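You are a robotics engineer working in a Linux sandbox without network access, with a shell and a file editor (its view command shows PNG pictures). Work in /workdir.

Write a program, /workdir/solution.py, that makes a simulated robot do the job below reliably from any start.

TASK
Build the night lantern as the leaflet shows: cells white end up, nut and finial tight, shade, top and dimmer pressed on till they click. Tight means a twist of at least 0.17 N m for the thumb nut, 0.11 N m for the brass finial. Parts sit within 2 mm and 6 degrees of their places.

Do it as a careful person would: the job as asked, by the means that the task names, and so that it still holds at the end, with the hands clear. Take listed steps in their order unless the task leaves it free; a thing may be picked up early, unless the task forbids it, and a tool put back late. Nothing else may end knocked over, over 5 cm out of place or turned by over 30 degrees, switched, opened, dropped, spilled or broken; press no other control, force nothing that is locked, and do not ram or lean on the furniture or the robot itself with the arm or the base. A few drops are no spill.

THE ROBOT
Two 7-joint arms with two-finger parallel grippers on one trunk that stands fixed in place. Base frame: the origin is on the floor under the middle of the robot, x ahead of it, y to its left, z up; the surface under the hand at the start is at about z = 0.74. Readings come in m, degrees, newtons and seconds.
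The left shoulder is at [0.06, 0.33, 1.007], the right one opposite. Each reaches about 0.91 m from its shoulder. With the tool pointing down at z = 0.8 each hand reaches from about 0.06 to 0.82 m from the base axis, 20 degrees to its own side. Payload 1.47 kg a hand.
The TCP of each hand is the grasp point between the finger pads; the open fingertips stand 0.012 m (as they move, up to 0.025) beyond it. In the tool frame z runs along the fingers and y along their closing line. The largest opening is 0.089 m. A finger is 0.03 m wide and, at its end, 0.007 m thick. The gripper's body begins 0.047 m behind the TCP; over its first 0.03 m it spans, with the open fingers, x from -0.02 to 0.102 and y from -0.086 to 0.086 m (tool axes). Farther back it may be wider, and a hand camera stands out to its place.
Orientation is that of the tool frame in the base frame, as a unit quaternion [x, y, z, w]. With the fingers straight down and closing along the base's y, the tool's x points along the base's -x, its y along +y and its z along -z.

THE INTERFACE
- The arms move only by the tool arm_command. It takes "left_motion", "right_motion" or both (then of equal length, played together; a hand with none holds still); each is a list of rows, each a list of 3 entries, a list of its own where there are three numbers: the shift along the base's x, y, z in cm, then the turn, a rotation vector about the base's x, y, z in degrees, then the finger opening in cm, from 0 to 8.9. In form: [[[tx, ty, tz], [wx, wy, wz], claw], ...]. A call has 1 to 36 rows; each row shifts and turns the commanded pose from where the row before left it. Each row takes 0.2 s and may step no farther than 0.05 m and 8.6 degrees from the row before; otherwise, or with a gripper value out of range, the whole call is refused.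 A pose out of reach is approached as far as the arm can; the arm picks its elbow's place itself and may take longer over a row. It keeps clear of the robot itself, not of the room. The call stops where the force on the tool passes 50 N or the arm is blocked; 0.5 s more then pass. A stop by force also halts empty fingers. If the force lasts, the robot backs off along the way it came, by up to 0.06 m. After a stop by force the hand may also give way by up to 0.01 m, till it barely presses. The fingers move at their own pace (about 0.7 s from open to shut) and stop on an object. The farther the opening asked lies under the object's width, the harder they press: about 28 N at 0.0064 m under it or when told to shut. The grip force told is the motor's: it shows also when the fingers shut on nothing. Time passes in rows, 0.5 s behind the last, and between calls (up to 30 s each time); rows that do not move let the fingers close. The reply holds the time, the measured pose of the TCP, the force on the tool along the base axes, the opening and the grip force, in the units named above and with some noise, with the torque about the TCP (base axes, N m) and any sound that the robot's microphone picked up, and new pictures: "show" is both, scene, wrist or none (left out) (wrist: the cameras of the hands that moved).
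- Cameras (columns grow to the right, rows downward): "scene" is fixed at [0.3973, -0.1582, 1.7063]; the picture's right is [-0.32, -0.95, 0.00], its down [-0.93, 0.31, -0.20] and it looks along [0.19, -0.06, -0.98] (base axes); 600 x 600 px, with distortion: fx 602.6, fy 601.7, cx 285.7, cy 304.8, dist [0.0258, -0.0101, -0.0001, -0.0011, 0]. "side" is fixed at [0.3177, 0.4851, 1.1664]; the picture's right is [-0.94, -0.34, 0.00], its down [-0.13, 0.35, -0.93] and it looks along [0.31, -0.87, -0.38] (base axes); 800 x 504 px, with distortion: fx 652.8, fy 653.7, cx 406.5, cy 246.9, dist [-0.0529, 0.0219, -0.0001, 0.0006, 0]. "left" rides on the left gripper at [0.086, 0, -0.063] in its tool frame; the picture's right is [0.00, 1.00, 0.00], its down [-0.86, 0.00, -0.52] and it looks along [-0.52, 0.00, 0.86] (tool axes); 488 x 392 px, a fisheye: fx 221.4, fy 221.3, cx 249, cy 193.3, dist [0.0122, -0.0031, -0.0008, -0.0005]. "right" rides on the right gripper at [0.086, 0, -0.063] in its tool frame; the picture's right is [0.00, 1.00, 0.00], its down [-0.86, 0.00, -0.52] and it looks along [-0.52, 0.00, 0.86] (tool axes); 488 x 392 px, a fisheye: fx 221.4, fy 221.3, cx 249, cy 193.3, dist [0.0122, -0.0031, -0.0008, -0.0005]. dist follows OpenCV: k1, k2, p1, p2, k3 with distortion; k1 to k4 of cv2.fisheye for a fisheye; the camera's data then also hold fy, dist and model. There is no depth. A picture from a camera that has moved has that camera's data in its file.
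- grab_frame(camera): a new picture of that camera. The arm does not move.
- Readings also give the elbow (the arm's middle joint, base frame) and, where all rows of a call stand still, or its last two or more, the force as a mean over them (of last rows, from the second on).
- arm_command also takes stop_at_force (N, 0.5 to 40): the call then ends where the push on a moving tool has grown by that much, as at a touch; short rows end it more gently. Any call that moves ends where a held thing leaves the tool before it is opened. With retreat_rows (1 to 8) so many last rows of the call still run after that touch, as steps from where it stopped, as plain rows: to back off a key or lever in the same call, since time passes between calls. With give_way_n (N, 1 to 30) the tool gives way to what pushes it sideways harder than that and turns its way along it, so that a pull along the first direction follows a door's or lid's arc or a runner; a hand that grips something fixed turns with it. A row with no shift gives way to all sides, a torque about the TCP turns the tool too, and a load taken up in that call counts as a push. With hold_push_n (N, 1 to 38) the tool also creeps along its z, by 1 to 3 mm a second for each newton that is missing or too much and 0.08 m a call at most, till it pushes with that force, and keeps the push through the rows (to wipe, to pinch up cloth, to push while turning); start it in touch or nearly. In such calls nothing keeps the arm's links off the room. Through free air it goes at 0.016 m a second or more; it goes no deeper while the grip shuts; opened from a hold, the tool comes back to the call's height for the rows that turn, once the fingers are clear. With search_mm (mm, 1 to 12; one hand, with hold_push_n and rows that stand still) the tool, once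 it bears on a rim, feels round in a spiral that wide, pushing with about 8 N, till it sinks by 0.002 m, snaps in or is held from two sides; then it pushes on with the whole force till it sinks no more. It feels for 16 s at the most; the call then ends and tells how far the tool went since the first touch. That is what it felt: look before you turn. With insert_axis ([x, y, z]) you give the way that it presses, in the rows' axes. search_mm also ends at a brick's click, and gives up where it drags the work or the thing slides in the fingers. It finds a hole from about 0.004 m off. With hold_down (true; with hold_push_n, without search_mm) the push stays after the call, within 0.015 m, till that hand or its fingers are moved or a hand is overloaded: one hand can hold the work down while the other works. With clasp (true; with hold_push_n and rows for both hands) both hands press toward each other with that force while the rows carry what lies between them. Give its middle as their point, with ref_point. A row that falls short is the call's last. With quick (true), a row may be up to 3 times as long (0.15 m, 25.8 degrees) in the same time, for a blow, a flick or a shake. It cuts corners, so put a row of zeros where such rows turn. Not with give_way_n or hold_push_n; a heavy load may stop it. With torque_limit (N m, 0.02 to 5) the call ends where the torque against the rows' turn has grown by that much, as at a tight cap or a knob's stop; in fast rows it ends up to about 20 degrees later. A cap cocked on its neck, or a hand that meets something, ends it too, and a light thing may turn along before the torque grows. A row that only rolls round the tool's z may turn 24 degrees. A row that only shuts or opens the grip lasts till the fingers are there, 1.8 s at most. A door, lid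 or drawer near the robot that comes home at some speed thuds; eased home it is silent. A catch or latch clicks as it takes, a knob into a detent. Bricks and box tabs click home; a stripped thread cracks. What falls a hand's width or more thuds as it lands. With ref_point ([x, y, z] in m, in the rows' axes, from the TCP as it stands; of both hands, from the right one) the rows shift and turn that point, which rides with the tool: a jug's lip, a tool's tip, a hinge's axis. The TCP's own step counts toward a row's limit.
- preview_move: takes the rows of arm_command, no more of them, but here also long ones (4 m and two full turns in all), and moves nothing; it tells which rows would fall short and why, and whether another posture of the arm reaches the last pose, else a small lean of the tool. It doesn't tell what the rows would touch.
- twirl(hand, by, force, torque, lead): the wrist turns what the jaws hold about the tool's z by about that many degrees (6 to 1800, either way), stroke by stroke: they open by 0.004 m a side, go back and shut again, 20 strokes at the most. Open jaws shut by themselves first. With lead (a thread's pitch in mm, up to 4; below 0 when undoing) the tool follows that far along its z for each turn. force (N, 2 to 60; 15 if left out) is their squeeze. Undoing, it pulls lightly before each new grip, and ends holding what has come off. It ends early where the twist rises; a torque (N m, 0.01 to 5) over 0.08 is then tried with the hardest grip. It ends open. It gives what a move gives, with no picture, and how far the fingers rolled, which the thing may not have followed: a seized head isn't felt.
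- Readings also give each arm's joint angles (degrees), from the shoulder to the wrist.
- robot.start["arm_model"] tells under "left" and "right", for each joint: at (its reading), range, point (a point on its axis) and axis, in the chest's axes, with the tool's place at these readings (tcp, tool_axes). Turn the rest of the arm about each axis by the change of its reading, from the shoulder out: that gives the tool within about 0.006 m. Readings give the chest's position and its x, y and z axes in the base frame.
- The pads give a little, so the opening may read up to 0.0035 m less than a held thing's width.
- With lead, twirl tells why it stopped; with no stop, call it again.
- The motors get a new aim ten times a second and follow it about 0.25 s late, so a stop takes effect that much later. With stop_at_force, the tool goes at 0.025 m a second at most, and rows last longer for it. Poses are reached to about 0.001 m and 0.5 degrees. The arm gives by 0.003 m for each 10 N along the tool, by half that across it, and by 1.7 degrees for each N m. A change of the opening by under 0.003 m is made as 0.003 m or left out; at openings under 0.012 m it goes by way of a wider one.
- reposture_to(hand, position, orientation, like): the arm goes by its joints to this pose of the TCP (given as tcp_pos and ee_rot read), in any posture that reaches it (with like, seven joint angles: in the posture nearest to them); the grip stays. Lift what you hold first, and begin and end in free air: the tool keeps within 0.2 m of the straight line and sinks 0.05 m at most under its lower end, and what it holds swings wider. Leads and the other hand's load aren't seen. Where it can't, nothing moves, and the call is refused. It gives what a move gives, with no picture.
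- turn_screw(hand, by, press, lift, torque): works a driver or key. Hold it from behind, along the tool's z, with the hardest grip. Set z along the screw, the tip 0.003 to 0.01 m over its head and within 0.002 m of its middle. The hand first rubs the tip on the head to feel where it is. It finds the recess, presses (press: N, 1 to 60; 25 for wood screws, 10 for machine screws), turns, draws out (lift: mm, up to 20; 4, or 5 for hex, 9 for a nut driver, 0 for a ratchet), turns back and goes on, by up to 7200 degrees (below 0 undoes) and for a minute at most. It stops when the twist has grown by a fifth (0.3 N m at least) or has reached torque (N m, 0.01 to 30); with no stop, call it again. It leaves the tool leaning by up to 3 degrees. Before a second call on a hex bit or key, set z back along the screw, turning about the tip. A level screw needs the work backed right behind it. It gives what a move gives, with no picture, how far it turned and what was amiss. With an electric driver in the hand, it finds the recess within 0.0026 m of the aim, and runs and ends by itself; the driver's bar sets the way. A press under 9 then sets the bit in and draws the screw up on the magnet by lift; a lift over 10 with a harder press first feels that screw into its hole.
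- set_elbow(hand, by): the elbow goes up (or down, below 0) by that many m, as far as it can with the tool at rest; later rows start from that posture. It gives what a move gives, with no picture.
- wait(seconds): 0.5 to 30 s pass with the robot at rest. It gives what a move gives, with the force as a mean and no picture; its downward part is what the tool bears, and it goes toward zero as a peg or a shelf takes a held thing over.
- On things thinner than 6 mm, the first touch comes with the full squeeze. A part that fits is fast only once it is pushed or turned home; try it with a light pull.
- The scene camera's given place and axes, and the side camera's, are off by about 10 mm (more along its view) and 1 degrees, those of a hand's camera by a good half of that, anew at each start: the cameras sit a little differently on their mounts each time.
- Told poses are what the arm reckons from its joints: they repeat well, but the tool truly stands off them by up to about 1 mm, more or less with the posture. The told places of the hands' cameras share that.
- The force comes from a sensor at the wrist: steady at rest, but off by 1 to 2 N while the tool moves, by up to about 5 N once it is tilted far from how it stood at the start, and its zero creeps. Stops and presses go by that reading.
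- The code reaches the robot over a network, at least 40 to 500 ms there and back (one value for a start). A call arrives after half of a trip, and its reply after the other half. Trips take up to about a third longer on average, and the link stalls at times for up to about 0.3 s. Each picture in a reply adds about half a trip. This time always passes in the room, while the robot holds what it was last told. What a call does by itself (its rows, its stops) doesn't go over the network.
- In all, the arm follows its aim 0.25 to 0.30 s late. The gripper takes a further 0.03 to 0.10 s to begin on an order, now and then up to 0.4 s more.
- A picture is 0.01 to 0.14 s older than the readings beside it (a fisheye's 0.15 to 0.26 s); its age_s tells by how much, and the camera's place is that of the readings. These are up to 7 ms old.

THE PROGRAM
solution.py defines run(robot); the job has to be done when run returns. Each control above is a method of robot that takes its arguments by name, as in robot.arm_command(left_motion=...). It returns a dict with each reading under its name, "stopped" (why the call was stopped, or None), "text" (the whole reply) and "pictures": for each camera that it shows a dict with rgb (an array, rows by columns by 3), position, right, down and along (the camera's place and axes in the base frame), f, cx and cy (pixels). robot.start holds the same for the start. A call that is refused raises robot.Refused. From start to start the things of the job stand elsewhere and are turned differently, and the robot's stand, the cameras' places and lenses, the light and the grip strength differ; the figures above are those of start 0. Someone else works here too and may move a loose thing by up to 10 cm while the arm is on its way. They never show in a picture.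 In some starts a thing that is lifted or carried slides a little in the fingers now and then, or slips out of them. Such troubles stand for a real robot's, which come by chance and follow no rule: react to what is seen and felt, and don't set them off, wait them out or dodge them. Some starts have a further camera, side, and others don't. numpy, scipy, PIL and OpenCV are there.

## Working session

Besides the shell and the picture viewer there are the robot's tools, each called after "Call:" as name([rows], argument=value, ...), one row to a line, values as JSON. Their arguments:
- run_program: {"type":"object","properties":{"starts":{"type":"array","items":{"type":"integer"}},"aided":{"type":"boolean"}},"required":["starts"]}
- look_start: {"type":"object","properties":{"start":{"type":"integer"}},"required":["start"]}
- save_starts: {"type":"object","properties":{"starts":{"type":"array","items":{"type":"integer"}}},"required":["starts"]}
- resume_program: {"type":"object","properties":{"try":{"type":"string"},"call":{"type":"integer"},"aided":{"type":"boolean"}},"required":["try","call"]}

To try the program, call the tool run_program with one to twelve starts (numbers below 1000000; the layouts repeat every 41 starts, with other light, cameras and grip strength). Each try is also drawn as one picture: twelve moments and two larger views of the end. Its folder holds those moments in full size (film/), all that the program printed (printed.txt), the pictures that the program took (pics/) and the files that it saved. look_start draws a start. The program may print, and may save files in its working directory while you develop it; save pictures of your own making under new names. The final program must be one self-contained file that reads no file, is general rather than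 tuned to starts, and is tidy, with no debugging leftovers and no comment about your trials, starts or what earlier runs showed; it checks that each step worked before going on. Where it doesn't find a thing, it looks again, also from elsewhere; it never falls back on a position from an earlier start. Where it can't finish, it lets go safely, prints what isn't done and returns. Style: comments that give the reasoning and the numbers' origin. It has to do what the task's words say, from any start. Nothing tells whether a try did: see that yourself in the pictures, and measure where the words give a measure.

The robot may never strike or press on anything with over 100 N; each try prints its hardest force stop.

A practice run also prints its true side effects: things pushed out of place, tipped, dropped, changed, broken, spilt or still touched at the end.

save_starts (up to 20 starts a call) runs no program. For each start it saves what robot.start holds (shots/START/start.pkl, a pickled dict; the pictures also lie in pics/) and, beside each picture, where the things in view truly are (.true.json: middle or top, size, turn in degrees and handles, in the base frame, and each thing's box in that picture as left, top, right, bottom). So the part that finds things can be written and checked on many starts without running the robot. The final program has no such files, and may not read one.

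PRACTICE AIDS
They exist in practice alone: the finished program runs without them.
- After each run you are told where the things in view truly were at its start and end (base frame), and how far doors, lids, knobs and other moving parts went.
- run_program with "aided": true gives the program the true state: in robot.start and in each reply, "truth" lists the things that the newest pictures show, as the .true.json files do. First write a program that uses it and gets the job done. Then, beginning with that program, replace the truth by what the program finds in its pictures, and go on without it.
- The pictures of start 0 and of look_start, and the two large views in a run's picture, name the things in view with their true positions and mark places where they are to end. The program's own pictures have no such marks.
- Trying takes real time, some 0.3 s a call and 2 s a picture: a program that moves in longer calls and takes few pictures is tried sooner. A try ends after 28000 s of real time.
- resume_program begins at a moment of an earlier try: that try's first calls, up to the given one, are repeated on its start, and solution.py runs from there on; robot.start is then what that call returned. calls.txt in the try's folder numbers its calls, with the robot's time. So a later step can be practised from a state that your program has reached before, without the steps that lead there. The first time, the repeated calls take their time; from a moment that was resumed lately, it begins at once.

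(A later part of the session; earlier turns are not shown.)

```bash
cd /workdir; cat src/e_fit.py src/f_find.py src/k_helper.py; cat dev/x9.py
```

```text
def disc_of(radius):
    """The whole-numbered points within a radius."""
    span = np.arange(-round(radius), round(radius) + 1.0)
    points = np.stack(np.meshgrid(span, span), -1).reshape(-1, 2)
    return points[np.linalg.norm(points, axis=1) <= radius + 0.5]


def robust_step(jacobian, residuals, weights, spreads, scales):
    """Least squares with a prior (`spreads`), heeding ever less what is off by more than the scale."""
    step = np.zeros(len(spreads))
    for scale in scales:
        w = weights / (1 + ((residuals - jacobian @ step) / scale) ** 2) ** 2
        step = np.linalg.solve((jacobian.T * w) @ jacobian + np.diag(np.power(spreads, -2.0)), (jacobian.T * w) @ residuals)
    return step


class Outline:
    """The edges of a thing that a view shows, with their normals in the picture."""

    def __init__(self, view, thing, others=(), spacing=2.5):
        self.view, self.thing = view, thing
        points, tangents = thing.shape.edges(thing.local(view.eye), spacing * view.scale_at(thing.middle))
        seen = view.shows(thing.placed(points), [thing, *others])
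        self.local, tangents = points[seen], tangents[seen] @ thing.rotation.T
        self.count = len(self.local)
        self.pixels = view.pixels(self.points)
        self.along = unit(view.pixels(self.points + tangents * 0.1 * MM) - self.pixels)
        self.normals = self.along[:, ::-1] * [1, -1]

    @property
    def points(self):
        return self.thing.placed(self.local)

    def contrast(self, shifts):
        """Mean strength of the picture's edges under the outline, for shifts in pixels."""
        return self.view.contrast(self.pixels[:, None] + shifts, self.normals[:, None]).mean(0)

    def slide(self, reach):
        """Lay the outline where it fits the picture best, up to `reach` pixels away."""
        shifts = disc_of(reach)
        self.pixels = self.pixels + shifts[np.argmax(self.contrast(shifts))]

    def measure(self, reach):
        """Find the picture's edge next to each point, to a fraction of a pixel."""
        offsets = np.arange(-reach - 1, reach + 1.01, 0.5)
        line = self.pixels[:, None] + offsets[:, None] * self.normals[:, None]
        tone = sum(self.view.sample(self.view.tone, line + s * self.along[:, None], cv2.INTER_CUBIC)
                   for s in (-1.0, 0.0, 1.0)) / 3
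        slope = np.linalg.norm((tone[:, 2:] - tone[:, :-2]) / tone.mean(1, keepdims=True), axis=-1)
        left, mid, right = slope[:, :-2], slope[:, 1:-1], slope[:, 2:]
        offsets = offsets[2:-2]
        merit = saturate(mid) * ((mid >= left) & (mid > right)) * np.exp(-0.5 * (offsets / reach) ** 2)
        rows, best = np.arange(self.count), merit.argmax(1)
        a, b, c = left[rows, best], mid[rows, best], right[rows, best]
        offset = offsets[best] + np.clip(0.25 * (a - c) / np.minimum(a - 2 * b + c, -1e-9), -0.25, 0.25)
        self.found = self.pixels + offset[:, None] * self.normals
        self.weights = saturate(b) ** 2 * (merit[rows, best] > 0)

    def residuals(self):
        return np.einsum("ij,ij->i", self.found - self.view.pixels(self.points), self.normals)

    def slopes(self):
        """Pixels across each edge for a metre that its point moves along x, y and z."""
        moved = self.view.pixels(self.points[:, None] + np.eye(3) * 1e-5) - self.view.pixels(self.points)[:, None]
        return np.einsum("ikj,ij->ik", moved, self.normals) / 1e-5


# What a fit may change: rows of (shift, turn) in the base frame.
FREE = np.eye(6)
ON_TABLE = FREE[[0, 1]]
ON_TABLE_TURNING = FREE[[0, 1, 5]]


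def outlines_of(thing, views, others=(), spacing=2.5):
    """The thing's outlines in the views that show enough of it from near enough."""
    near = (v for v in views if np.linalg.norm(v.eye - thing.middle) < 0.42)
    others = [t for t in others if t is not thing]
    return [o for o in (Outline(v, thing, others, spacing) for v in near) if o.count >= 8]


def mean_contrast(outlines):
    return sum(o.count * float(o.contrast(np.zeros((1, 2)))[0]) for o in outlines) / max(1, sum(o.count for o in outlines))


def snap(thing, views, steps, others=()):
    """Move the thing by that one of the small steps (shift, turn) which lays it best on the views' edges.

    Returns their mean contrast there."""
    total, outlines = np.zeros(len(steps)), outlines_of(thing, views, others, spacing=4.0)
    if not outlines:
        return 0.0
    for outline in outlines:
        points = outline.points[:, None]
        moved = points + steps[:, :3] + np.cross(steps[:, 3:], points - thing.middle)
        total += outline.count * outline.contrast(outline.view.pixels(moved) - outline.pixels[:, None])
    thing.move(steps[np.argmax(total)])
    return float(total.max() / sum(outline.count for outline in outlines))


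def slides(reach):
    """Steps of a millimetre on the level, out to a reach."""
    return disc_of(reach / MM) * MM @ ON_TABLE


def refine(thing, views, freedom=ON_TABLE, others=(), reaches=(2.5, 1.5, 1.5)):
    """Fit the thing's pose to the edges in the views; returns their mean contrast."""
    outlines = []
    for reach in reaches:
        outlines = outlines_of(thing, views, others)
        if not outlines:
            return 0.0
        for outline in outlines:
            outline.measure(reach)
        slopes = np.vstack([o.slopes() for o in outlines])
        levers = np.vstack([o.points for o in outlines]) - thing.middle
        jacobian = np.c_[slopes, np.cross(levers, slopes)] @ freedom.T
        residuals = np.concatenate([o.residuals() for o in outlines])
        weights = np.concatenate([o.weights for o in outlines])
        spreads = np.abs(freedom) @ ([0.01] * 3 + [0.2] * 3)  # a weak pull holds what the edges leave open
        step = robust_step(jacobian, residuals, weights, spreads, reach * np.array([1.0, 0.7, 0.5, 0.5]))
        thing.move(step @ freedom)
    return mean_contrast(outlines)


def shift_along(thing, view, way, others):
    """How far a picture shows the thing to be from its pose along one way, and its contrast there."""
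    way, near, far = np.r_[way, 0, 0, 0][None], thing.copy(), thing.copy()
    snap(far, [view], np.arange(-18, 19)[:, None] * MM * way, others)
    contrasts = [refine(fit, [view], way, others) for fit in (near, far)]
    # Another edge must not be taken for it, nor grain for the black dimmer: the far fit has to be clearly better.
    seen, contrast = (far, contrasts[1]) if contrasts[1] > max(0.2, 1.25 * contrasts[0]) else (near, contrasts[0])
    note("shift", thing.name, (seen.position - thing.position) @ way[0, :3] / MM, contrasts)
    return float((seen.position - thing.position) @ way[0, :3]), contrast


def calibrate(views, things, slack=0.0):
    """One round of fitting the camera's mount and the things' places on the table together.

    With a slack (m), each outline is first sought that far from where it is expected."""
    size = 6 + 3 * len(things) + 3 * len(views)
    jacobians, outlines = [], []
    for i, thing in enumerate(things):
        for outline in outlines_of(thing, views, things):
            view = outline.view
            if slack:
                outline.slide(slack / view.scale_at(thing.middle))
            outline.measure(2.0)
            slopes, jacobian = outline.slopes(), np.zeros((outline.count, size))
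            jacobian[:, :6] = -np.c_[slopes @ view.told_axes, np.cross(outline.points - view.eye, slopes) @ view.axes]
            jacobian[:, 6 + 3 * i:][:, :3] = np.c_[slopes[:, :2], np.cross(outline.points - thing.middle, slopes)[:, 2]]
            jacobian[:, 6 + 3 * (len(things) + views.index(view)):][:, :3] = -slopes  # the arm's own error there
            jacobians.append(jacobian)
            outlines.append(outline)
    if not outlines:
        return
    spreads = np.r_[[0.01] * 3, [0.003 if slack else 0.01] * 3, [0.01, 0.01, 0.1] * len(things), [0.3 * MM] * 3 * len(views)]
    step = robust_step(np.vstack(jacobians), np.concatenate([o.residuals() for o in outlines]),
                       np.concatenate([o.weights for o in outlines]), spreads, np.geomspace(2 + 2 * slack / MM, 1, 8))
    views[0].mount += step[:6]
    for i, thing in enumerate(things):
        thing.move(step[6 + 3 * i:][:3] @ ON_TABLE_TURNING)


LEVELS = (7 * MM, 22 * MM, 44 * MM)
# Each part's tint at these heights.
COATS = {"foot": ["blue"], "cell": ["green", "green", "white"], "barrel": ["blue"] * 3, "dimmer": ["black"],
         "collar": ["brass"], "plate": ["white"], "nut": ["brass"], "filter": ["brass"] * 2, "shade": ["white"] * 3,
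         "top": ["white"], "finial": ["brass"] * 2}


def coat_share(thing, views, others):
    """How much of what the views show of the thing has its colour (0 to 1)."""
    faces, coats = thing.shape.faces, COATS[thing.name]
    levels = np.abs(faces[:, 2:] - LEVELS[:len(coats)]).argmin(1)
    tints = np.array([list(TINTS).index(coat) for coat in coats])[levels]
    coated, weight = 0.0, 1e-6
    for view in views:
        seen = view.shows(thing.placed(faces), [thing, *others])
        if seen.any():
            pixels = view.pixels(thing.placed(faces[seen]))
            trust = view.sample(view.trust, pixels)
            coated += trust @ view.sample(view.tints, pixels)[np.arange(seen.sum()), tints[seen]]
            weight += trust.sum()
    return float(coated / weight)


class Search:
    """Finds parts that stand on the mat: by colour where they may be, by their edges whether they are."""

    def __init__(self, room, views):
        self.room, self.views = room, views
        self.maps = []  # per level, the mean tint that the views show at each spot
        for level in LEVELS:
            grid, tints, weights = room.grid(TABLE_Z + level), 0, 0.02
            for view in views:
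                pixels = view.pixels(grid)
                weight = view.sample(view.trust, pixels) * np.exp(-(np.linalg.norm(grid - view.eye, axis=-1) / 0.4) ** 6)
                tints, weights = tints + view.sample(view.tints, pixels) * weight[..., None], weights + weight[..., None]
            self.maps.append(np.float32(tints / weights))

    def likeness(self, name):
        """For each spot: how much of the part's tint lies where the part would be, less that round it."""
        shape, cell = SHAPES[name], self.room.CELL
        span = np.arange(-int(shape.radius / cell) - 7, int(shape.radius / cell) + 8) * cell
        x, y = np.meshgrid(span, span)

        def mean(level, tint, mask):
            return cv2.filter2D(self.maps[level][..., list(TINTS).index(tint)], -1, np.float32(mask / mask.sum()))
        inside = [mean(i, tint, shape.contains(np.stack([x, y, np.full_like(x, LEVELS[i])], -1))) for i, tint in enumerate(COATS[name])]
        halo = np.abs(np.hypot(x, y) - shape.radius - 9 * MM) < 4 * MM
        return np.mean(inside, axis=0) - mean(0, COATS[name][0], halo)

    def best_spots(self, likeness, radius, count, least):
        """The spots on the mat where a likeness peaks, with its values."""
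        grid, likeness = self.room.grid(), likeness * self.room.likely(radius)
        for _ in range(count):
            best = np.unravel_index(np.argmax(likeness), likeness.shape)
            if likeness[best] < least:
                return
            yield grid[best], float(likeness[best])
            likeness[np.linalg.norm(grid - grid[best], axis=-1) < radius + 10 * MM] = 0

    def peaks(self, name, count):
        """Where the part may stand."""
        return [(Thing(name, spot), value) for spot, value in self.best_spots(self.likeness(name), SHAPES[name].radius, count, 0.15)]

    def hints(self, name):
        """Where a missing part may be: where it would stand, then any patch of its tint that nothing explains."""
        room, shape = self.room, SHAPES[name]
        standing = [part.position for part, _ in self.peaks(name, 12) if all(gap(part, t) > -4 * MM for t in room.things)][:2]
        tint = self.maps[0][..., list(TINTS).index(COATS[name][0])] * (room.X[:, None] > room.front + 0.01)  # wood looks like brass
        for thing in room.things:
            tint[np.linalg.norm((room.grid() - thing.middle)[..., :2], axis=-1) < thing.shape.radius + 6 * MM] = 0
        size = np.hypot(shape.radius, shape.height / 2)
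        near, wide = (cv2.GaussianBlur(tint, (0, 0), share * size / room.CELL) for share in (0.5, 1.5))
        lying = [spot for spot, _ in self.best_spots(near - 2 * wide, size, 4, 0.02)]
        return standing + [spot for spot in lying if all(np.linalg.norm(spot - other) > 8 * MM for other in standing)]

    def parts(self, names, taken=()):
        """The best match of the named parts to spots that no taken thing stands on; what is not found is left out."""
        spots, found = [], {}
        for name in dict.fromkeys(names):
            for thing, likeness in self.peaks(name, names.count(name) + 7):
                if any(gap(thing, t) < -4 * MM for t in taken):
                    continue
                snap(thing, self.views, slides(5 * MM))
                score = refine(thing, self.views, others=taken) * likeness ** 0.5
                if score < 0.16:  # true parts score 0.18 to 0.4, other things up to 0.14
                    continue
                spot = next((i for i, t in enumerate(spots) if gap(thing, t) < 0), len(spots))
                spots += [thing] * (spot == len(spots))
                found[name, spot] = max(found.get((name, spot), (0, None)), (score, thing), key=lambda f: f[0])
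        # Plate and top, nut and finial are alike; each fits its own spot better than the other does.
        scores = np.array([[found.get((name, i), (0,))[0] for i in range(len(spots))] for name in names])
        pairs = zip(*linear_sum_assignment(scores, maximize=True))
        return [found[names[row], spot][1] for row, spot in pairs if scores[row, spot] > 0]


def rests(name, spot, views, others):
    """Fits of a part that stands or lies on the table near a spot."""
    for tilt in (0, *RESTS.get(name, ())):
        part = resting(name, spot, tilt, 0)
        turns = np.arange(0, 360, np.degrees(2 * MM / part.bound)) if tilt % 180 else [0]  # its ends move by 2 mm
        poses = [resting(name, spot, tilt, toward) for toward in turns]
        poses.sort(key=lambda pose: -snap(pose, views, slides(15 * MM), others))
        for pose in poses[:6]:
            refine(pose, views, ON_TABLE_TURNING, others)
            yield pose


def slants(name):
    """A part's axis leaning every way, in steps of 12 degrees."""
    for tilt in range(0, 91 if name in TUBES else 181, 12):
        for toward in np.linspace(0, 360, max(1, round(30 * np.sin(np.radians(tilt)))), endpoint=False):
            yield about_z(toward) @ turn([0, np.radians(tilt), 0])


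def perches(name, likely, low, high, views, others):
    """Fits of a part that leans or lies on other things, with its middle anywhere between two corners.

    The pictures are looked up once on a grid in space. Each point of the part, posed at its
    `likely` place, then adds a shifted block of that grid, which scores all places at once."""
    shape, step = SHAPES[name], 2 * MM
    pad, size = int(Thing(name, likely).bound / step) + 1, ((high - low) / step).astype(int) + 1
    grid = low + (np.moveaxis(np.indices(size + 2 * pad), 0, -1) - pad) * step
    taken = np.array([np.any([t.shape.contains(t.local(slab)) for t in others] + [slab[..., 2] < TABLE_Z - MM], 0) for slab in grid])
    apart = ~binary_dilation(taken)  # an edge on a known thing is that thing's own
    coats = [list(TINTS).index(coat) for coat in COATS[name]]
    edges, tint = [], np.zeros(taken.shape, np.float32)
    for view in views:
        pixels = np.array([view.pixels(slab) for slab in grid], np.float32)
        edges.append([view.sample(image, pixels) * apart for image in view.edge_maps])
        tint += view.sample(view.tints[..., coats].max(-1), pixels) / len(views)
    tint[taken] = -1

    def block(table, point):
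        i, j, k = np.round((point - likely) / step).astype(int) + pad
        return table[i:i + size[0], j:j + size[1], k:k + size[2]]
    fits = []
    for rotation in slants(name):
        part, score = Thing(name, likely - rotation[:, 2] * shape.height / 2, rotation), np.zeros(size, np.float32)
        for view, tables in zip(views, edges):
            outline = Outline(view, part, spacing=part.bound / 4 / view.scale_at(likely))
            for point, way in zip(outline.points, np.abs(outline.normals @ ACROSS.T).argmax(1)):
                score += block(tables[way], point)
        score *= np.sqrt(np.maximum(0, sum(block(tint, point) for point in part.placed(shape.faces[::11]))))
        part.position += low + np.array(np.unravel_index(score.argmax(), size)) * step - likely
        fits.append((score.max(), part))
    for _, part in sorted(fits, key=lambda fit: -fit[0])[:10]:
        refine(part, views, FREE, others, reaches=(4, 2.5, 1.5, 1.5))
        yield part


def best_fit(settled, perched, views, others, axis):
    """The fit that explains the most edges and colour, and its merit (0 to 1).

    A perched one has more freedom, so it has to be clearly better. Where both ends of a part
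    look alike, it is taken to point the way that `axis` does."""
    fits = []
    for parts, trust in ((settled, 1.0), (perched, 0.8)):
        for part in parts:
            outlines = outlines_of(part, views, others)
            merit = mean_contrast(outlines) * coat_share(part, views, others) ** 0.5
            fits.append((merit * sum(o.count for o in outlines) * trust * (1 + 0.1 * part.axis @ axis), merit, part))
    return max(fits, key=lambda fit: fit[0])[1:]


PARK = np.array([0.42, 0.42, 1.10])  # the left hand's place, out of the right arm's way


class Helper:
    """The left hand. The top turns in its snap fit at 0.06 N m, so it has to be held while the finial goes on."""

    def __init__(self, arm):
        self.arm, self.room = arm, arm.room
        self.standby = None  # where it came in from, for as long as it is at the lantern

    def plan(self, top):
        """The grip on the top's rim, and the place and joints from which a straight way leads there.

        The hand is nearly level with its camera down, so that all of it stays under the right one."""
        arm, rim = self.arm, top.placed(UP * 0.005)  # the pads then end 9 mm under the right hand's fingertips
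        toward = bearing(arm.model.shoulder - rim)
        lantern = [t for t in self.room.things + self.room.unsure if gap(t, top) < 0]
        for degrees in (-30, -15, -45, 15, -60, 30):  # straight on, the wrist would be at its stop
            axes = tool_axes(toward + degrees, -80)
            position = rim - axes[:, 2] * (tip_reach(FITS["top"].width) - 0.008)
            standby = arm.above(position - axes[:, 2] * 0.08, axes, arm.asked)
            for joints in arm.postures(standby, axes):
                way = arm.model.follow(joints, position, axes, count=4)
                if (arm.spare(joints, arm.asked, CARRY_MARGIN) >= 0
                        and all(arm.model.within(q) and arm.spare(q, arm.asked, 0.008, lantern) >= 0 for q in way)):
                    return position, axes, standby, joints
        raise NoWay("the left hand cannot get at the top")

    def hold(self, top):
        arm, width = self.arm, FITS["top"].width
        arm.spread(width + FINGER_ROOM)
        position, axes, standby, joints = self.plan(top)
        arm.travel(standby, axes, joints)
        self.standby = standby
        if arm.move(position, stop_at_force=5)["stopped"]:
            raise Astray("the left hand met something at the top")
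        note("left at", arm.position / MM, arm.force, arm.joints)
        arm.grip(0, still=10, give_way_n=1.5)  # it centres itself by feel: 4 N would tip the lantern
        note("left holds", (arm.position - position) / MM, rotvec_of(arm.axes @ axes.T) * 57.3, arm.force, arm.opening / MM)
        if abs(arm.opening - width) > 3 * MM:
            raise Astray("the left hand did not close on the top")

    def leave(self):
        arm = self.arm
        if self.standby is not None:
            arm.grip(FITS["top"].width + FINGER_ROOM)
            arm.go(self.standby)
            self.standby = None
        if np.linalg.norm(arm.position - PARK) > 0.01:
            arm.travel(PARK, tool_axes(0))

# dev: the real job, with parts dropped over the lantern
PATIENCE=5
_NAMES={'cell':'green cell','barrel':'battery barrel','filter':'amber filter','nut':'thumb nut','shade':'lantern shade','top':'lantern top','finial':'brass finial','dimmer':'dimmer cap','collar':'brass collar','plate':'light plate','foot':'lantern foot'}
_S={}
class Enough(BaseException): pass
_enter=Builder.enter
def enter(self,seat):
    arm=self.arm
    if not _S:
        y=arm.robot.start['right_tcp_pos']; _S['rng']=np.random.default_rng(int(abs(y[0])*1e4+abs(y[1])*1e5))
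        T=arm.robot.start['truth']; T=T['things'] if isinstance(T,dict) else T
        f=[t['centre'] for t in T if t['name']=='lantern foot'][0]
        _S['early']=EARLY(f); _S['steps']=[0,2,3,4,5,6] if _S['early'] else [7,8,9,10,11]
    if _S['early'] and self.done>6: raise Enough()
    if self.done in _S['steps']:
        rng=_S['rng']; _S['steps'].remove(self.done)
        off=rng.choice([1.5,3,5,8,12,18])*MM; way=heading(rng.uniform(0,360))
        arm.go(arm.aim+way*off*1.6); w=(arm.load_width+0.02)*100; s=(-way*off*25).tolist()
        note('INDUCE',seat.name,off/MM,bearing(way))
        arm.call('arm_command',right_motion=[[s,[0,0,0],0]]+[[s,[0,0,0],w]]*3+[[[0,0,0],[0,0,0],w]]*2+[[[0,0,0],[0,0,0],0]]*6)
    _enter(self,seat)
Builder.enter=enter
def _true(self,name,spot):
    T=self.arm.robot.truth
    if T:
        T=T['things'] if isinstance(T,dict) else T
        c=sorted([t for t in T if t['name']==_NAMES[name]],key=lambda t:np.linalg.norm(np.array(t['centre'][:2])-spot[:2]))
        for t in c: note('   true',(np.array(t['centre'])-spot)*1000,t.get('tilt'),t['yaw'])
_examine=Scout.examine
def examine(self,name,spot,axis):
    r=_examine(self,name,spot,axis); _true(self,name,np.zeros(3)); return r
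Scout.examine=examine
_seek=Builder.seek_on_lantern
def seek(self,name,at):
    r=_seek(self,name,at); _true(self,name,self.scout.foot.position)
    pickle.dump((name,at,[(t.name,t.position,t.rotation) for t in self.scout.lantern],self.arm.mount),open(f'seek_{len(self.arm.robot.log)}.pkl','wb'))
    return r
Builder.seek_on_lantern=seek
def EARLY(f): return round(f[0]*1000)%2==0
def run(robot):
    b=Builder(robot)
    try: b.build()
    except Enough: pass
    b.withdraw(); print(b.to_do)
```

```bash
cd /workdir; for s in 82 85 92 105; do echo "=== $s"; grep -n -E "INDUCE|on lantern|true|examine|MOUNT|set down" runs/031_start$s/notes.txt | tail -22 | cut -c1-200; cat runs/031_start$s/printed.txt | tail -12 | cut -c1-200; done
```

```text
=== 82
4:23 53 MOUNT cell
8:34 81 INDUCE cell 8.0 34.18
12:61 138 on lantern cell False [21.05  5.32 60.55] 6.48 -125.68 0.23
13:61 138    true [19.7   3.27 61.  ] 0 -63.0
14:61 138    true [ 100.7  -135.73   25.  ] 0 47.0
15:61 138    true [142.7  197.27  25.  ] 0 27.0
16:61 138 MOUNT cell
19:69 164 on lantern cell False [19.33  3.2  60.45] 0.39 -16.54 0.28
20:69 164    true [19.81  3.11 61.  ] 0 -63.0
21:69 164    true [ 100.81 -135.89   25.  ] 0 47.0
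22:69 164    true [142.81 197.11  25.  ] 0 27.0
23:69 164 MOUNT cell
27:93 221 on lantern cell False [19.36  3.18 60.66] 0.5 -32.56 0.29
28:93 221    true [19.71  2.99 61.  ] 0 -63.0
29:93 221    true [ 100.71 -136.01   25.  ] 0 47.0
30:93 221    true [142.71 196.99  25.  ] 0 27.0
31:93 221 MOUNT cell
34:101 247 on lantern cell False [19.23  3.51 60.66] 0.46 -15.09 0.28
35:101 247    true [19.74  3.28 61.  ] 0 -63.0
36:101 247    true [ 100.74 -135.72   25.  ] 0 47.0
37:101 247    true [142.74 197.28  25.  ] 0 27.0
38:101 247 MOUNT cell
cell: the cell slipped out of the fingers
cell: the hand has no room to get down there
cell: the hand has no room to get down there
cell: the hand has no room to get down there
cell: the hand has no room to get down there
['cell', 'cell', 'cell', 'barrel', 'dimmer', 'collar', 'plate', 'nut', 'filter', 'shade', 'top', 'finial']
=== 85
20:60 123 MOUNT cell
28:79 156 MOUNT barrel
36:97 188 MOUNT dimmer
44:119 227 MOUNT collar
49:135 257 set down collar 14.98 0.23 0.0
58:154 288 MOUNT plate
66:171 316 MOUNT nut
70:183 337 INDUCE nut 3.0 5.49
74:211 389 on lantern nut False [ 8.05  1.46 87.56] 56.25 13.01 0.19
75:211 389    true [ 6.75  1.39 88.  ] 62 52.0
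76:211 389 MOUNT nut
77:239 445 examine nut [ 592.3  -290.33  748.  ] 0.0 0.0 0.0
78:239 445    true [ 527. -306.  828.] 62 52.0
82:263 501 on lantern nut False [ 7.62  1.4  87.61] 61.74 10.99 0.18
83:263 501    true [ 6.76  1.54 88.  ] 62 52.0
84:263 501 MOUNT nut
88:287 555 on lantern nut False [ 7.79  1.38 87.88] 62.17 11.4 0.22
89:287 555    true [ 6.91  1.38 88.  ] 62 52.0
90:287 555 MOUNT nut
93:295 583 on lantern nut False [ 7.72  1.38 87.78] 61.82 12.18 0.19
94:295 583    true [ 6.72  1.4  88.  ] 62 52.0
95:295 583 MOUNT nut
nut: the nut slipped out of the fingers
nut: the nut is not to be seen
nut: the hand has no room to get down there
nut: the hand has no room to get down there
nut: the hand has no room to get down there
['nut', 'filter', 'shade', 'top', 'finial']
=== 92
45:121 270 MOUNT collar
54:139 307 MOUNT plate
59:164 354 MOUNT plate
65:198 441 on lantern plate True [-1.86 -0.92 73.18] 0.0 0.0 0.09
66:198 441    true [ 38.49 206.46   7.  ] 0 -60.0
67:198 441 MOUNT plate
68:205 472 examine plate [607.33  62.01 746.85] 0.0 0.0 0.4
69:205 472    true [607.  62. 747.] 0 -60.0
77:224 523 MOUNT nut
81:236 544 INDUCE nut 8.0 -150.67
85:264 606 on lantern nut False [-10.02  -7.5   86.32] 16.06 -136.24 0.25
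86:264 606    true [-10.18  -8.42  86.  ] 15 162.0
87:264 606 MOUNT nut
90:272 637 on lantern nut False [-10.58  -7.33  85.67] 11.06 -135.55 0.26
91:272 637    true [-10.43  -8.09  86.  ] 15 162.0
92:272 637 MOUNT nut
96:296 701 on lantern nut False [-9.94 -7.21 86.31] 13.11 -143.39 0.23
97:296 701    true [-10.01  -8.1   86.  ] 15 162.0
98:296 701 MOUNT nut
101:304 730 on lantern nut False [-9.94 -7.34 86.55] 13.19 -148.92 0.24
102:304 730    true [-10.17  -8.25  86.  ] 15 162.0
103:304 730 MOUNT nut
plate: the fingers did not close on the plate
plate: the plate slipped out of the fingers
nut: the nut slipped out of the fingers
nut: the hand has no room to get down there
nut: the hand has no room to get down there
nut: the hand has no room to get down there
nut: the hand has no room to get down there
['nut', 'filter', 'shade', 'top', 'finial']
=== 105
28:78 184 MOUNT barrel
36:96 221 MOUNT dimmer
45:119 262 set down dimmer 0.03 0.18 1.21
46:120 264 MOUNT dimmer
55:144 310 set down dimmer 0.1 0.16 1.39
56:145 312 MOUNT dimmer
64:168 359 MOUNT collar
73:187 398 MOUNT plate
81:204 430 MOUNT nut
85:216 456 INDUCE nut 12.0 107.84
89:244 521 on lantern nut False [-4.3  13.74 87.82] 23.81 -76.9 0.25
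90:244 521    true [-5.65 14.14 88.  ] 26 -98.0
91:244 521 MOUNT nut
94:252 551 on lantern nut False [-4.31 13.8  87.89] 23.81 -73.5 0.28
95:252 551    true [-5.29 14.15 88.  ] 26 -98.0
96:252 551 MOUNT nut
100:276 617 on lantern nut False [-4.25 13.78 88.2 ] 24.46 -73.95 0.26
101:276 617    true [-5.36 14.04 88.  ] 26 -98.0
102:276 617 MOUNT nut
105:284 646 on lantern nut False [-4.25 13.75 88.  ] 25.37 -73.5 0.25
106:284 646    true [-5.38 14.14 88.  ] 26 -98.0
107:284 646 MOUNT nut
dimmer: it has slid in the fingers
dimmer: it has slid in the fingers
nut: the nut slipped out of the fingers
nut: the hand has no room to get down there
nut: the hand has no room to get down there
nut: the hand has no room to get down there
nut: the hand has no room to get down there
['nut', 'filter', 'shade', 'top', 'finial']
```

```bash
cd /workdir; for s in 91 94 89 86; do echo "=== $s"; grep -n -E "INDUCE|on lantern|true|examine|MOUNT|set down" runs/031_start$s/notes.txt | tail -22 | cut -c1-200; cat runs/031_start$s/printed.txt | tail -12 | cut -c1-200; done; ls runs/031_start91; cat dev/replay.py
```

```text
=== 91
40:111 257 MOUNT cell
48:130 290 MOUNT cell
50:130 290 MOUNT cell
52:130 290 MOUNT cell
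56:156 354 on lantern cell False [24.71 -1.17 48.54] 35.56 177.59 0.07
57:156 354    true [-6.61  9.28 41.  ] 0 -35.0
58:156 354    true [11.39 -0.72 41.  ] 0 -140.0
59:156 354    true [109.39 -20.72   7.  ] 90 82.0
60:156 354 MOUNT cell
61:164 377 examine cell [801.46 -92.8  765.19] 73.89 -94.06 0.1
62:164 377    true [ 562. -203.  781.] 0 -35.0
63:164 377    true [ 580. -213.  781.] 0 -140.0
64:164 377    true [ 678. -233.  747.] 90 82.0
65:171 398 examine cell [ 802.33 -158.94  747.2 ] 90.0 -91.75 0.09
66:171 398    true [ 562. -203.  781.] 0 -35.0
67:171 398    true [ 580. -213.  781.] 0 -140.0
68:171 398    true [ 678. -233.  747.] 90 82.0
69:179 416 examine cell [ 678.88 -230.91  747.2 ] 90.0 172.48 0.22
70:179 416    true [ 562. -203.  781.] 0 -35.0
71:179 416    true [ 580. -213.  781.] 0 -140.0
72:179 416    true [ 678. -233.  747.] 90 82.0
74:179 416 MOUNT cell
cell: the cell slipped out of the fingers
cell: the hand cannot get at the cell
cell: the hand cannot get at the cell
cell: the hand cannot get at the cell
cell: the hand cannot get at the cell
cell: the hand cannot get at the cell
cell: the hand cannot get at the cell
['cell', 'barrel', 'dimmer', 'collar', 'plate', 'nut', 'filter', 'shade', 'top', 'finial']
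=== 94
35:111 286    true [587. -90. 765.] 0 -103.0
36:111 286    true [601.  18. 765.] 0 -150.0
37:111 286    true [ 650. -249.  747.] 90 143.0
39:111 286 MOUNT cell
43:135 342 on lantern cell False [-1.35 10.91 54.35] 34.78 36.58 0.09
44:135 342    true [109.7  13.5   7. ] 90 143.0
45:135 342    true [ 46.7 172.5  25. ] 0 -103.0
46:135 342    true [ 60.7 280.5  25. ] 0 -150.0
47:135 342 MOUNT cell
48:144 379 examine cell [ 823.05 -128.72  777.26] 112.96 -174.57 0.1
49:144 379    true [587. -90. 765.] 0 -103.0
50:144 379    true [601.  18. 765.] 0 -150.0
51:144 379    true [ 650. -249.  747.] 90 143.0
52:152 400 examine cell [ 821.67 -129.08  784.05] 111.2 -177.63 0.1
53:152 400    true [587. -90. 765.] 0 -103.0
54:152 400    true [601.  18. 765.] 0 -150.0
55:152 400    true [ 650. -249.  747.] 90 143.0
56:159 419 examine cell [ 650.19 -249.43  747.2 ] 90.0 53.5 0.25
57:159 419    true [587. -90. 765.] 0 -103.0
58:159 419    true [601.  18. 765.] 0 -150.0
59:159 419    true [ 650. -249.  747.] 90 143.0
61:159 419 MOUNT cell
cell: the cell slipped out of the fingers
cell: the hand cannot get at the cell
cell: the hand cannot get at the cell
cell: the hand cannot get at the cell
cell: the hand cannot get at the cell
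['cell', 'cell', 'cell', 'barrel', 'dimmer', 'collar', 'plate', 'nut', 'filter', 'shade', 'top', 'finial']
=== 89
26:81 188    true [ 264. -242.  747.] 90 12.0
27:81 188    true [693. -71. 765.] 0 111.0
28:81 188    true [ 581. -418.  765.] 0 -49.0
30:81 188 MOUNT cell
34:105 245 on lantern cell False [-8.45  8.37 56.55] 34.68 74.92 0.06
35:105 245    true [168.14 106.75  25.  ] 0 111.0
36:105 245    true [  56.14 -240.25   25.  ] 0 -49.0
37:105 245    true [-260.86  -64.25    7.  ] 90 12.0
38:105 245 MOUNT cell
39:111 266 examine cell [ 864.85 -176.91  763.61] 25.54 -173.08 0.13
40:111 266    true [ 264. -242.  747.] 90 12.0
41:111 266    true [693. -71. 765.] 0 111.0
42:111 266    true [ 581. -418.  765.] 0 -49.0
43:118 283 examine cell [ 846.84 -105.97  786.32] 25.72 -155.93 0.11
44:118 283    true [ 264. -242.  747.] 90 12.0
45:118 283    true [693. -71. 765.] 0 111.0
46:118 283    true [ 581. -418.  765.] 0 -49.0
47:125 304 examine cell [ 263.78 -241.03  748.93] 90.31 -78.87 0.23
48:125 304    true [ 264. -242.  747.] 90 12.0
49:125 304    true [693. -71. 765.] 0 111.0
50:125 304    true [ 581. -418.  765.] 0 -49.0
52:125 304 MOUNT cell
cell: the cell slipped out of the fingers
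cell: the hand cannot get at the cell
cell: the hand cannot get at the cell
cell: the hand cannot get at the cell
cell: the hand cannot get at the cell
['cell', 'cell', 'cell', 'barrel', 'dimmer', 'collar', 'plate', 'nut', 'filter', 'shade', 'top', 'finial']
=== 86
184:581 1198 on lantern filter True [-0.58  0.34 93.39] 0.0 0.0 0.35
185:581 1198    true [ 0.09  0.27 94.  ] 0 162.0
186:581 1198 MOUNT shade
191:595 1227 INDUCE shade 8.0 49.97
196:623 1281 on lantern shade True [ -0.57  -0.53 102.65] 0.0 0.0 0.09
197:623 1281    true [309.03 353.91  25.  ] 94 8.0
198:623 1281 MOUNT shade
199:630 1307 examine shade [ 822.45 -109.31  781.38] 102.11 179.99 0.19
200:630 1307    true [906.  76. 765.] 94 8.0
201:637 1336 examine shade [663.64 143.25 757.64] 120.96 -90.06 0.17
202:637 1336    true [906.  76. 765.] 94 8.0
203:646 1365 examine shade [459.47  68.96 765.36] 93.5 126.02 0.01
204:646 1365    true [906.  76. 765.] 94 8.0
205:658 1405 examine shade [ 644.08 -264.88  782.68] 68.41 -137.9 0.02
206:658 1405    true [906.  76. 765.] 94 8.0
208:663 1430 MOUNT shade
213:687 1480 on lantern shade False [-3.04  0.02 66.  ] 9.57 10.75 0.23
214:687 1480    true [309.4  354.29  25.  ] 94 8.0
215:687 1480 MOUNT shade
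219:696 1507 on lantern shade False [ 1.1  -2.05 67.82] 7.49 108.64 0.21
220:696 1507    true [309.23 353.47  25.  ] 94 8.0
221:696 1507 MOUNT shade
dimmer: the fingers did not close on the dimmer
collar: the collar slipped out of the fingers
nut: the nut slipped out of the fingers
nut: the fingers met something at the nut
filter: the filter slipped out of the fingers
shade: the shade slipped out of the fingers
shade: the hand cannot get at the shade
shade: the hand cannot get at the shade
shade: the hand cannot get at the shade
shade: the hand cannot get at the shade
['shade', 'top', 'finial']
calls.txt
film
film.png
log.pkl
notes.txt
pics
printed.txt
seek_156.pkl
seek_62.pkl
solution.py
tags.pkl
"""replay a logged try through a given solution file, up to call n; gives its namespace and builder"""
import sys,pickle,os; sys.path.insert(0,'/workdir/dev')
from common import *
class Stop(BaseException): pass
class Replay:
    class Refused(Exception): pass
    def __init__(self,run,n):
        self.start,self.rec=pickle.load(open(f'/workdir/runs/{run}/log.pkl','rb')); self.n=n; self.i=0; self.truth=self.start.get('truth'); self.log=[]
    def __getattr__(self,name):
        def call(**kw):
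            if self.i>=self.n: raise Stop()
            n,k,r=self.rec[self.i]; self.i+=1
            if n!=name: print('DIVERGED at',self.i,n,name); raise Stop()
            if isinstance(r,str): raise self.Refused(r)
            if r.get('truth'): self.truth=r['truth']
            return r
        return call
def replay(run,n,sol,hook=None):
    G={}; exec(compile(open(sol).read(),sol,'exec'),G); G['note']=lambda *a: None; G['print']=print
    rb=Replay(run,n); b=G['Builder'](rb)
    if hook: hook(G,b)
    try: b.build()
    except Stop: pass
    return G,b
def room_picture(room):
    h=room.heights(0); im=cv2.applyColorMap(np.uint8(np.clip(h/0.28,0,1)**0.5*255),cv2.COLORMAP_VIRIDIS)
    im[:,int((room.wall-room.Y[0])/room.CELL)]=(0,0,255)
    return im[::-1,::-1].copy()
```

```bash
cd /workdir; cat src/c_shape.py; cat dev/fake.py
```

```text
class Solid:
    """A body of revolution about an upright axis through `at` (mm).

    `outline` is its half section as (radius, height) in mm, running outward along the
    bottom, up the outside and back over the top. A third entry 0 marks a corner that
    shows no edge. A hollow solid is a hole cut out of the others."""
    CELL = 0.25 * MM  # grid of the inside test

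    def __init__(self, outline, at=(0, 0, 0), hollow=False):
        self.outline = outline
        self.points = np.array([p[:2] for p in outline], float) * MM
        self.rings = [q for p, q in zip(outline, self.points) if p[0] > 0 and len(p) == 2]
        self.at = np.array(at, float) * MM
        self.hollow = hollow
        columns, rows = (self.points.max(0) / self.CELL).astype(int) + 8
        mask = np.zeros((rows + 4, columns), np.uint8)
        corners = np.round((self.points / self.CELL + [0, 4]) * 16).astype(np.int32)
        cv2.fillPoly(mask, [corners], 1, shift=4)
        # Half a millimetre is shaved off, so that a ray that only grazes is not hidden.
        shave = cv2.dilate if hollow else cv2.erode
        self.mask = shave(mask, np.ones((5, 5), np.uint8)) > 0

    def contains(self, points):
        r = np.hypot(points[..., 0] - self.at[0], points[..., 1] - self.at[1])
        column = np.minimum(r / self.CELL + 0.5, self.mask.shape[1] - 1).astype(int)
        row = np.clip((points[..., 2] - self.at[2]) / self.CELL + 4.5, 0, self.mask.shape[0] - 1).astype(int)
        return self.mask[row, column]

    def edges(self, eye, spacing):
        """Points and tangents of the rims and of the outline as seen from `eye`."""
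        points, tangents = [], []
        for r, z in self.rings:
            a = np.linspace(0, 2 * np.pi, max(12, int(2 * np.pi * r / spacing)), endpoint=False)
            points.append(np.c_[r * np.cos(a), r * np.sin(a), np.full(len(a), z)])
            tangents.append(np.c_[-np.sin(a), np.cos(a), np.zeros(len(a))])
        eye = eye - self.at
        for (r0, z0), (r1, z1) in zip(self.points, self.points[1:]):
            if self.hollow or z1 - z0 < 3 * MM or r0 == 0:
                continue
            # The two lines of a cone along which the rays from the eye graze it.
            c = (r0 + (r1 - r0) / (z1 - z0) * (eye[2] - z0)) / (np.hypot(*eye[:2]) + 1e-9)
            if abs(c) > 0.9:
                continue
            count = max(1, int((z1 - z0) / spacing))
            s = (np.arange(count)[:, None] + 0.5) / count
            for a in np.arctan2(eye[1], eye[0]) + np.array([1, -1]) * np.arccos(c):
                low = np.array([r0 * np.cos(a), r0 * np.sin(a), z0])
                high = np.array([r1 * np.cos(a), r1 * np.sin(a), z1])
                points.append(low + s * (high - low))
                tangents.append(np.tile(unit(high - low), (count, 1)))
        if not points:
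            return np.zeros((0, 3)), np.zeros((0, 3))
        return np.vstack(points) + self.at, np.vstack(tangents)


class Shape:
    """A part's form: solids with a common origin in the middle of its underside."""

    def __init__(self, *solids):
        self.solids = solids
        self.radius = max(s.points[:, 0].max() + np.hypot(*s.at[:2]) for s in solids)
        self.height = max(s.points[:, 1].max() + s.at[2] for s in solids)
        self.skin = np.vstack([s.edges(UP, 4 * MM)[0] for s in solids])  # points round its rims

    @cached_property
    def faces(self):
        """Points all over its main body, off the edges."""
        outline = self.solids[0].points
        rings = np.vstack([np.linspace(a, b, 3 + int(np.linalg.norm(b - a) / (5 * MM)))[1:-1]
                           for a, b in zip(outline, np.roll(outline, -1, axis=0)) if a[0] or b[0]])
        return np.array([heading(a) * r + UP * z for r, z in rings for a in range(0, 360, 15)])

    def contains(self, points):
        inside = np.zeros(points.shape[:-1], bool)
        for solid in self.solids:
            inside = inside & ~solid.contains(points) if solid.hollow else inside | solid.contains(points)
        return inside

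    def edges(self, eye, spacing):
        found = [s.edges(eye, spacing) for s in self.solids]
        return np.vstack([f[0] for f in found]), np.vstack([f[1] for f in found])


class Thing:
    """A shape at a pose in the base frame."""

    def __init__(self, name, position, rotation=None, shape=None):
        self.name = name
        self.shape = shape or SHAPES[name]
        self.position = np.array(position, float)
        self.rotation = np.eye(3) if rotation is None else np.array(rotation, float)

    @property
    def axis(self):
        return self.rotation[:, 2]

    @property
    def middle(self):
        return self.position + self.axis * self.shape.height / 2

    @property
    def bound(self):
        return np.hypot(self.shape.radius, self.shape.height / 2)

    @property
    def tilt(self):
        return angle_between(self.axis, UP)

    def copy(self):
        return Thing(self.name, self.position, self.rotation, self.shape)

    def local(self, points):
        return (points - self.position) @ self.rotation

    def placed(self, points):
        return points @ self.rotation.T + self.position

    def move(self, step):
        """Shift by step[:3] and turn about the middle by step[3:]."""
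        middle = self.middle
        self.rotation = turn(step[3:]) @ self.rotation
        self.position = middle + step[:3] - self.axis * self.shape.height / 2

    def hides(self, points, eye):
        """Which of the points this thing hides from the eye."""
        ray = unit(eye - points)
        along = np.einsum("ij,ij->i", self.middle - points, ray)
        miss = np.linalg.norm(points + ray * along[:, None] - self.middle, axis=1)
        near = (miss < self.bound) & (along > -self.bound)
        hidden = np.zeros(len(points), bool)
        if near.any():
            steps = np.arange(-self.bound, self.bound, 1.2 * MM)  # the thinnest wall is 2.4 mm
            t = np.clip(along[near, None] + steps, 0.6 * MM, np.linalg.norm(eye - points[near], axis=1)[:, None])
            walk = self.local(points[near])[:, None] + t[..., None] * (ray[near] @ self.rotation)[:, None]
            hidden[near] = self.shape.contains(walk).any(1)
        return hidden


def gap(a, b):
    """The room between two upright things, seen from above."""
    return float(np.hypot(*(a.middle - b.middle)[:2]) - a.shape.radius - b.shape.radius)


"""kinematic stand-in for the robot: tests planning and logic only"""
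import sys; sys.path.insert(0,'/workdir/dev')
import lib
from lib import *
import time,copy
def base_clutter():
    try: return pickle.load(open('/tmp/clutter.pkl','rb'))
    except Exception:
        s,st,views,mount=load_views('/workdir/runs/016_start16',8); T=things_of(truth(s))
        for slack in(0.02,0.008,0,0): calibrate(views,T,slack)
        room=Room(); room.chart(views); room.explain(T); r=(room.clutter,room.front,room.wall,origin(s)); pickle.dump(r,open('/tmp/clutter.pkl','wb')); return r
def origin(s):
    T={t['name']:t['centre'] for t in truth(s)}
    return np.array(T['anchor winch'][:2]) if 'anchor winch' in T else np.array(T['foremast'][:2])-[0.1,0]
class Fake:
    class Refused(Exception): pass
    def __init__(self,s):
        self.start=start(s); self.s=s; self.state={k:v for k,v in self.start.items() if k!='pictures'}; self.t=0; self.log=[]; self.turned=0; self.last={'time_s':0}
    def reply(self,stopped=None,text=''):
        self.log.append(0); self.last={'time_s':self.t}; return dict(self.state,stopped=stopped,text=text,heard=text,right_moment=[0,0,max(0,self.turned-2150)*0.012*(self.b.arm.load is not None) if hasattr(self,"b") else 0],pictures=self.start['pictures'])
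    def set(self,h,q,p,R):
        self.state.update({h+'_tcp_pos':p,h+'_ee_rot':Rotation.from_matrix(R).as_quat(),h+'_joint angles':q})
    def reposture_to(self,hand,position,orientation,like):
        self.t+=1.5+np.abs(np.array(like)-self.state[hand+'_joint angles']).max()/70
        self.set(hand,np.array(like),np.array(position),Rotation.from_quat(orientation).as_matrix()); return self.reply()
    def left_command(self,rows):
        arm=self.b.helper.arm; p,R,q=arm.position.copy(),arm.axes,arm.joints
        for sh,w,c in rows:
            assert np.linalg.norm(sh)<=5 and 0<=c<=8.9001
            p=p+np.array(sh)/100; R=turn(np.radians(w))@R; self.t+=0.2; q=arm.model.follow(q,p,R,2)[-1]
            if not arm.model.within(q,3) and not 28<q[3]<166 or np.linalg.norm(arm.model.forward(q)[2]-p)>0.002: print('   LEFT SHORT',q,p)
        self.set('left',q,p,R); self.state['left_gripper_width']=c/100 or 0.05
        return self.reply()
    def arm_command(self,right_motion=None,left_motion=None,show=None,stop_at_force=None,hold_push_n=None,torque_limit=None,search_mm=None,insert_axis=None,give_way_n=None):
        if left_motion: return self.left_command(left_motion)
        arm=self.b.arm; p,R,q=arm.position.copy(),arm.axes,arm.joints; stopped=None; text=''
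        assert 1<=len(right_motion)<=36
        for sh,w,c in right_motion:
            assert np.linalg.norm(sh)<=5 and (np.linalg.norm(w)<=8.6 or np.linalg.norm(w)<=24 and not any(sh)) and 0<=c<=8.9001
            p=p+np.array(sh)/100; R=turn(np.radians(w))@R; self.t+=max(0.2,np.linalg.norm(sh)/2.5 if stop_at_force else 0)
            if arm.load is not None:
                f=FITS[arm.load.name]; under=p+R@arm.load.position; on=arm.load.name!='foot' and np.linalg.norm((under-self.b.scout.foot.position)[:2])<0.05
                floor=TABLE_Z+(f.seat+{'press':0.0014,'screw':0.006}.get(f.finish,0) if on else 0)
                if stop_at_force and sh[2]<0 and under[2]<floor: p[2]+=floor-under[2]; stopped='touch'
                if sh[2]>0 and f.finish=='screw' and on: p[2]-=sh[2]/100; self.turned=165; self.state['right_contact_force']=[0,0,-4]
                else: self.state['right_contact_force']=[0,0,0]
                if torque_limit:
                    if abs(sum(np.linalg.norm(x[1]) for x in right_motion)-165)<1: self.turned=0
                    self.turned+=np.linalg.norm(w)
                    if self.turned>2160+(70 if torque_limit>0.12 else 0): stopped='torque'
                elif hold_push_n==2: self.turned+=np.linalg.norm(w)
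                if hold_push_n and hold_push_n>=18: text='snap'
            q=arm.model.follow(q,p,R,2)[-1]
            if not arm.model.within(q,3) and not 28<q[3]<166 or np.linalg.norm(arm.model.forward(q)[2]-p)>0.002: print('   SHORT',q,p)
            if stopped: break
        self.t+=0.8; self.set('right',q,p,R)
        if c>0: self.state['right_gripper_width']=c/100
        elif arm.load is None:
            tip=p+R[:,2]*0.022; near=[t for t in self.b.room.things if np.linalg.norm((t.position-tip)[:2])<0.03 and (t not in self.b.scout.lantern or len(self.b.scout.lantern)==1)]
            self.state['right_gripper_width']=FITS[near[0].name if near else self.b.to_do[0]].width
        return self.reply(stopped,text)
def fake_survey(self,names,spread=1.0):
    if self.lantern: print('   resurvey'); self.tour(spread); return
    s=self.arm.robot.s; clutter,front,wall,o=base_clutter(); d=origin(s)-o
    self.room.clutter=cv2.warpAffine(clutter,np.float32([[1,0,round(d[1]/0.002)],[0,1,round(d[0]/0.002)]]),clutter.shape[::-1],flags=cv2.INTER_NEAREST,borderMode=cv2.BORDER_REPLICATE)
    self.room.maps={}; self.room.front,self.room.wall=0.2,true_wall(s)+0.003; self.room.block(self.room.clutter>0)
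    T=things_of(truth(s)); self.room.things=T; self.lantern=[t for t in T if t.name=='foot']; self.tour(spread); self.measure_foot()
def fake_measure(self,views=(),fit_camera=False):
    for side in sorted((210,330,90),key=self.arm.wrist_turn): self.overhead(self.foot.position+UP*0.047,side)
Scout.survey=fake_survey; Scout.measure_foot=fake_measure
lib.coat_share=lambda *a: 0; lib.snap=lambda *a,**k: 0.3; lib.refine=lambda *a,**k: 0.3; lib.shift_along=lambda *a: (0,0.3)
_bare=Scout.is_bare; Scout.is_bare=lambda self,spot,radius,side: bool(self.overhead(spot+UP*0.04,side))
Arm.view_in=lambda self,reply: View(reply['pictures'][self.hand],self.mount,(self.position,self.axes,self.opening)) if 'arm_model' in reply and 'stopped' not in reply or not self.robot.log else 1
_over=Scout.overhead
def over(self,point,side):
    v=_over(self,point,side); eye=self.arm.position+self.arm.axes@CAMERA; off=np.linalg.norm((eye-point)[:2])
    if off>0.02: events.append(f'oblique {off*1e3:.0f}')
    return v
Scout.overhead=over
def note(*a):
    if a[0]=='grip' and (a[3] or a[1]=='foot'): events.append(f'{a[1]} lean {a[3]}')
    if a[0]=='stroke': strokes.append(round(a[1]))
lib.note=note
def trial(s):
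    global events,strokes
    events=[];strokes=[]; rb=Fake(s); t0=time.process_time(); b=rb.b=Builder(rb)
    try: b.build(); b.withdraw()
    except Trouble as e: print('   END',e)
    print(s,'left',b.to_do,'calls',len(rb.log),'t',round(rb.t),'cpu',round(time.process_time()-t0,1),'strokes',len(strokes),events,flush=True)
if __name__=='__main__':
    for s in sys.argv[1:]: trial(int(s))
```

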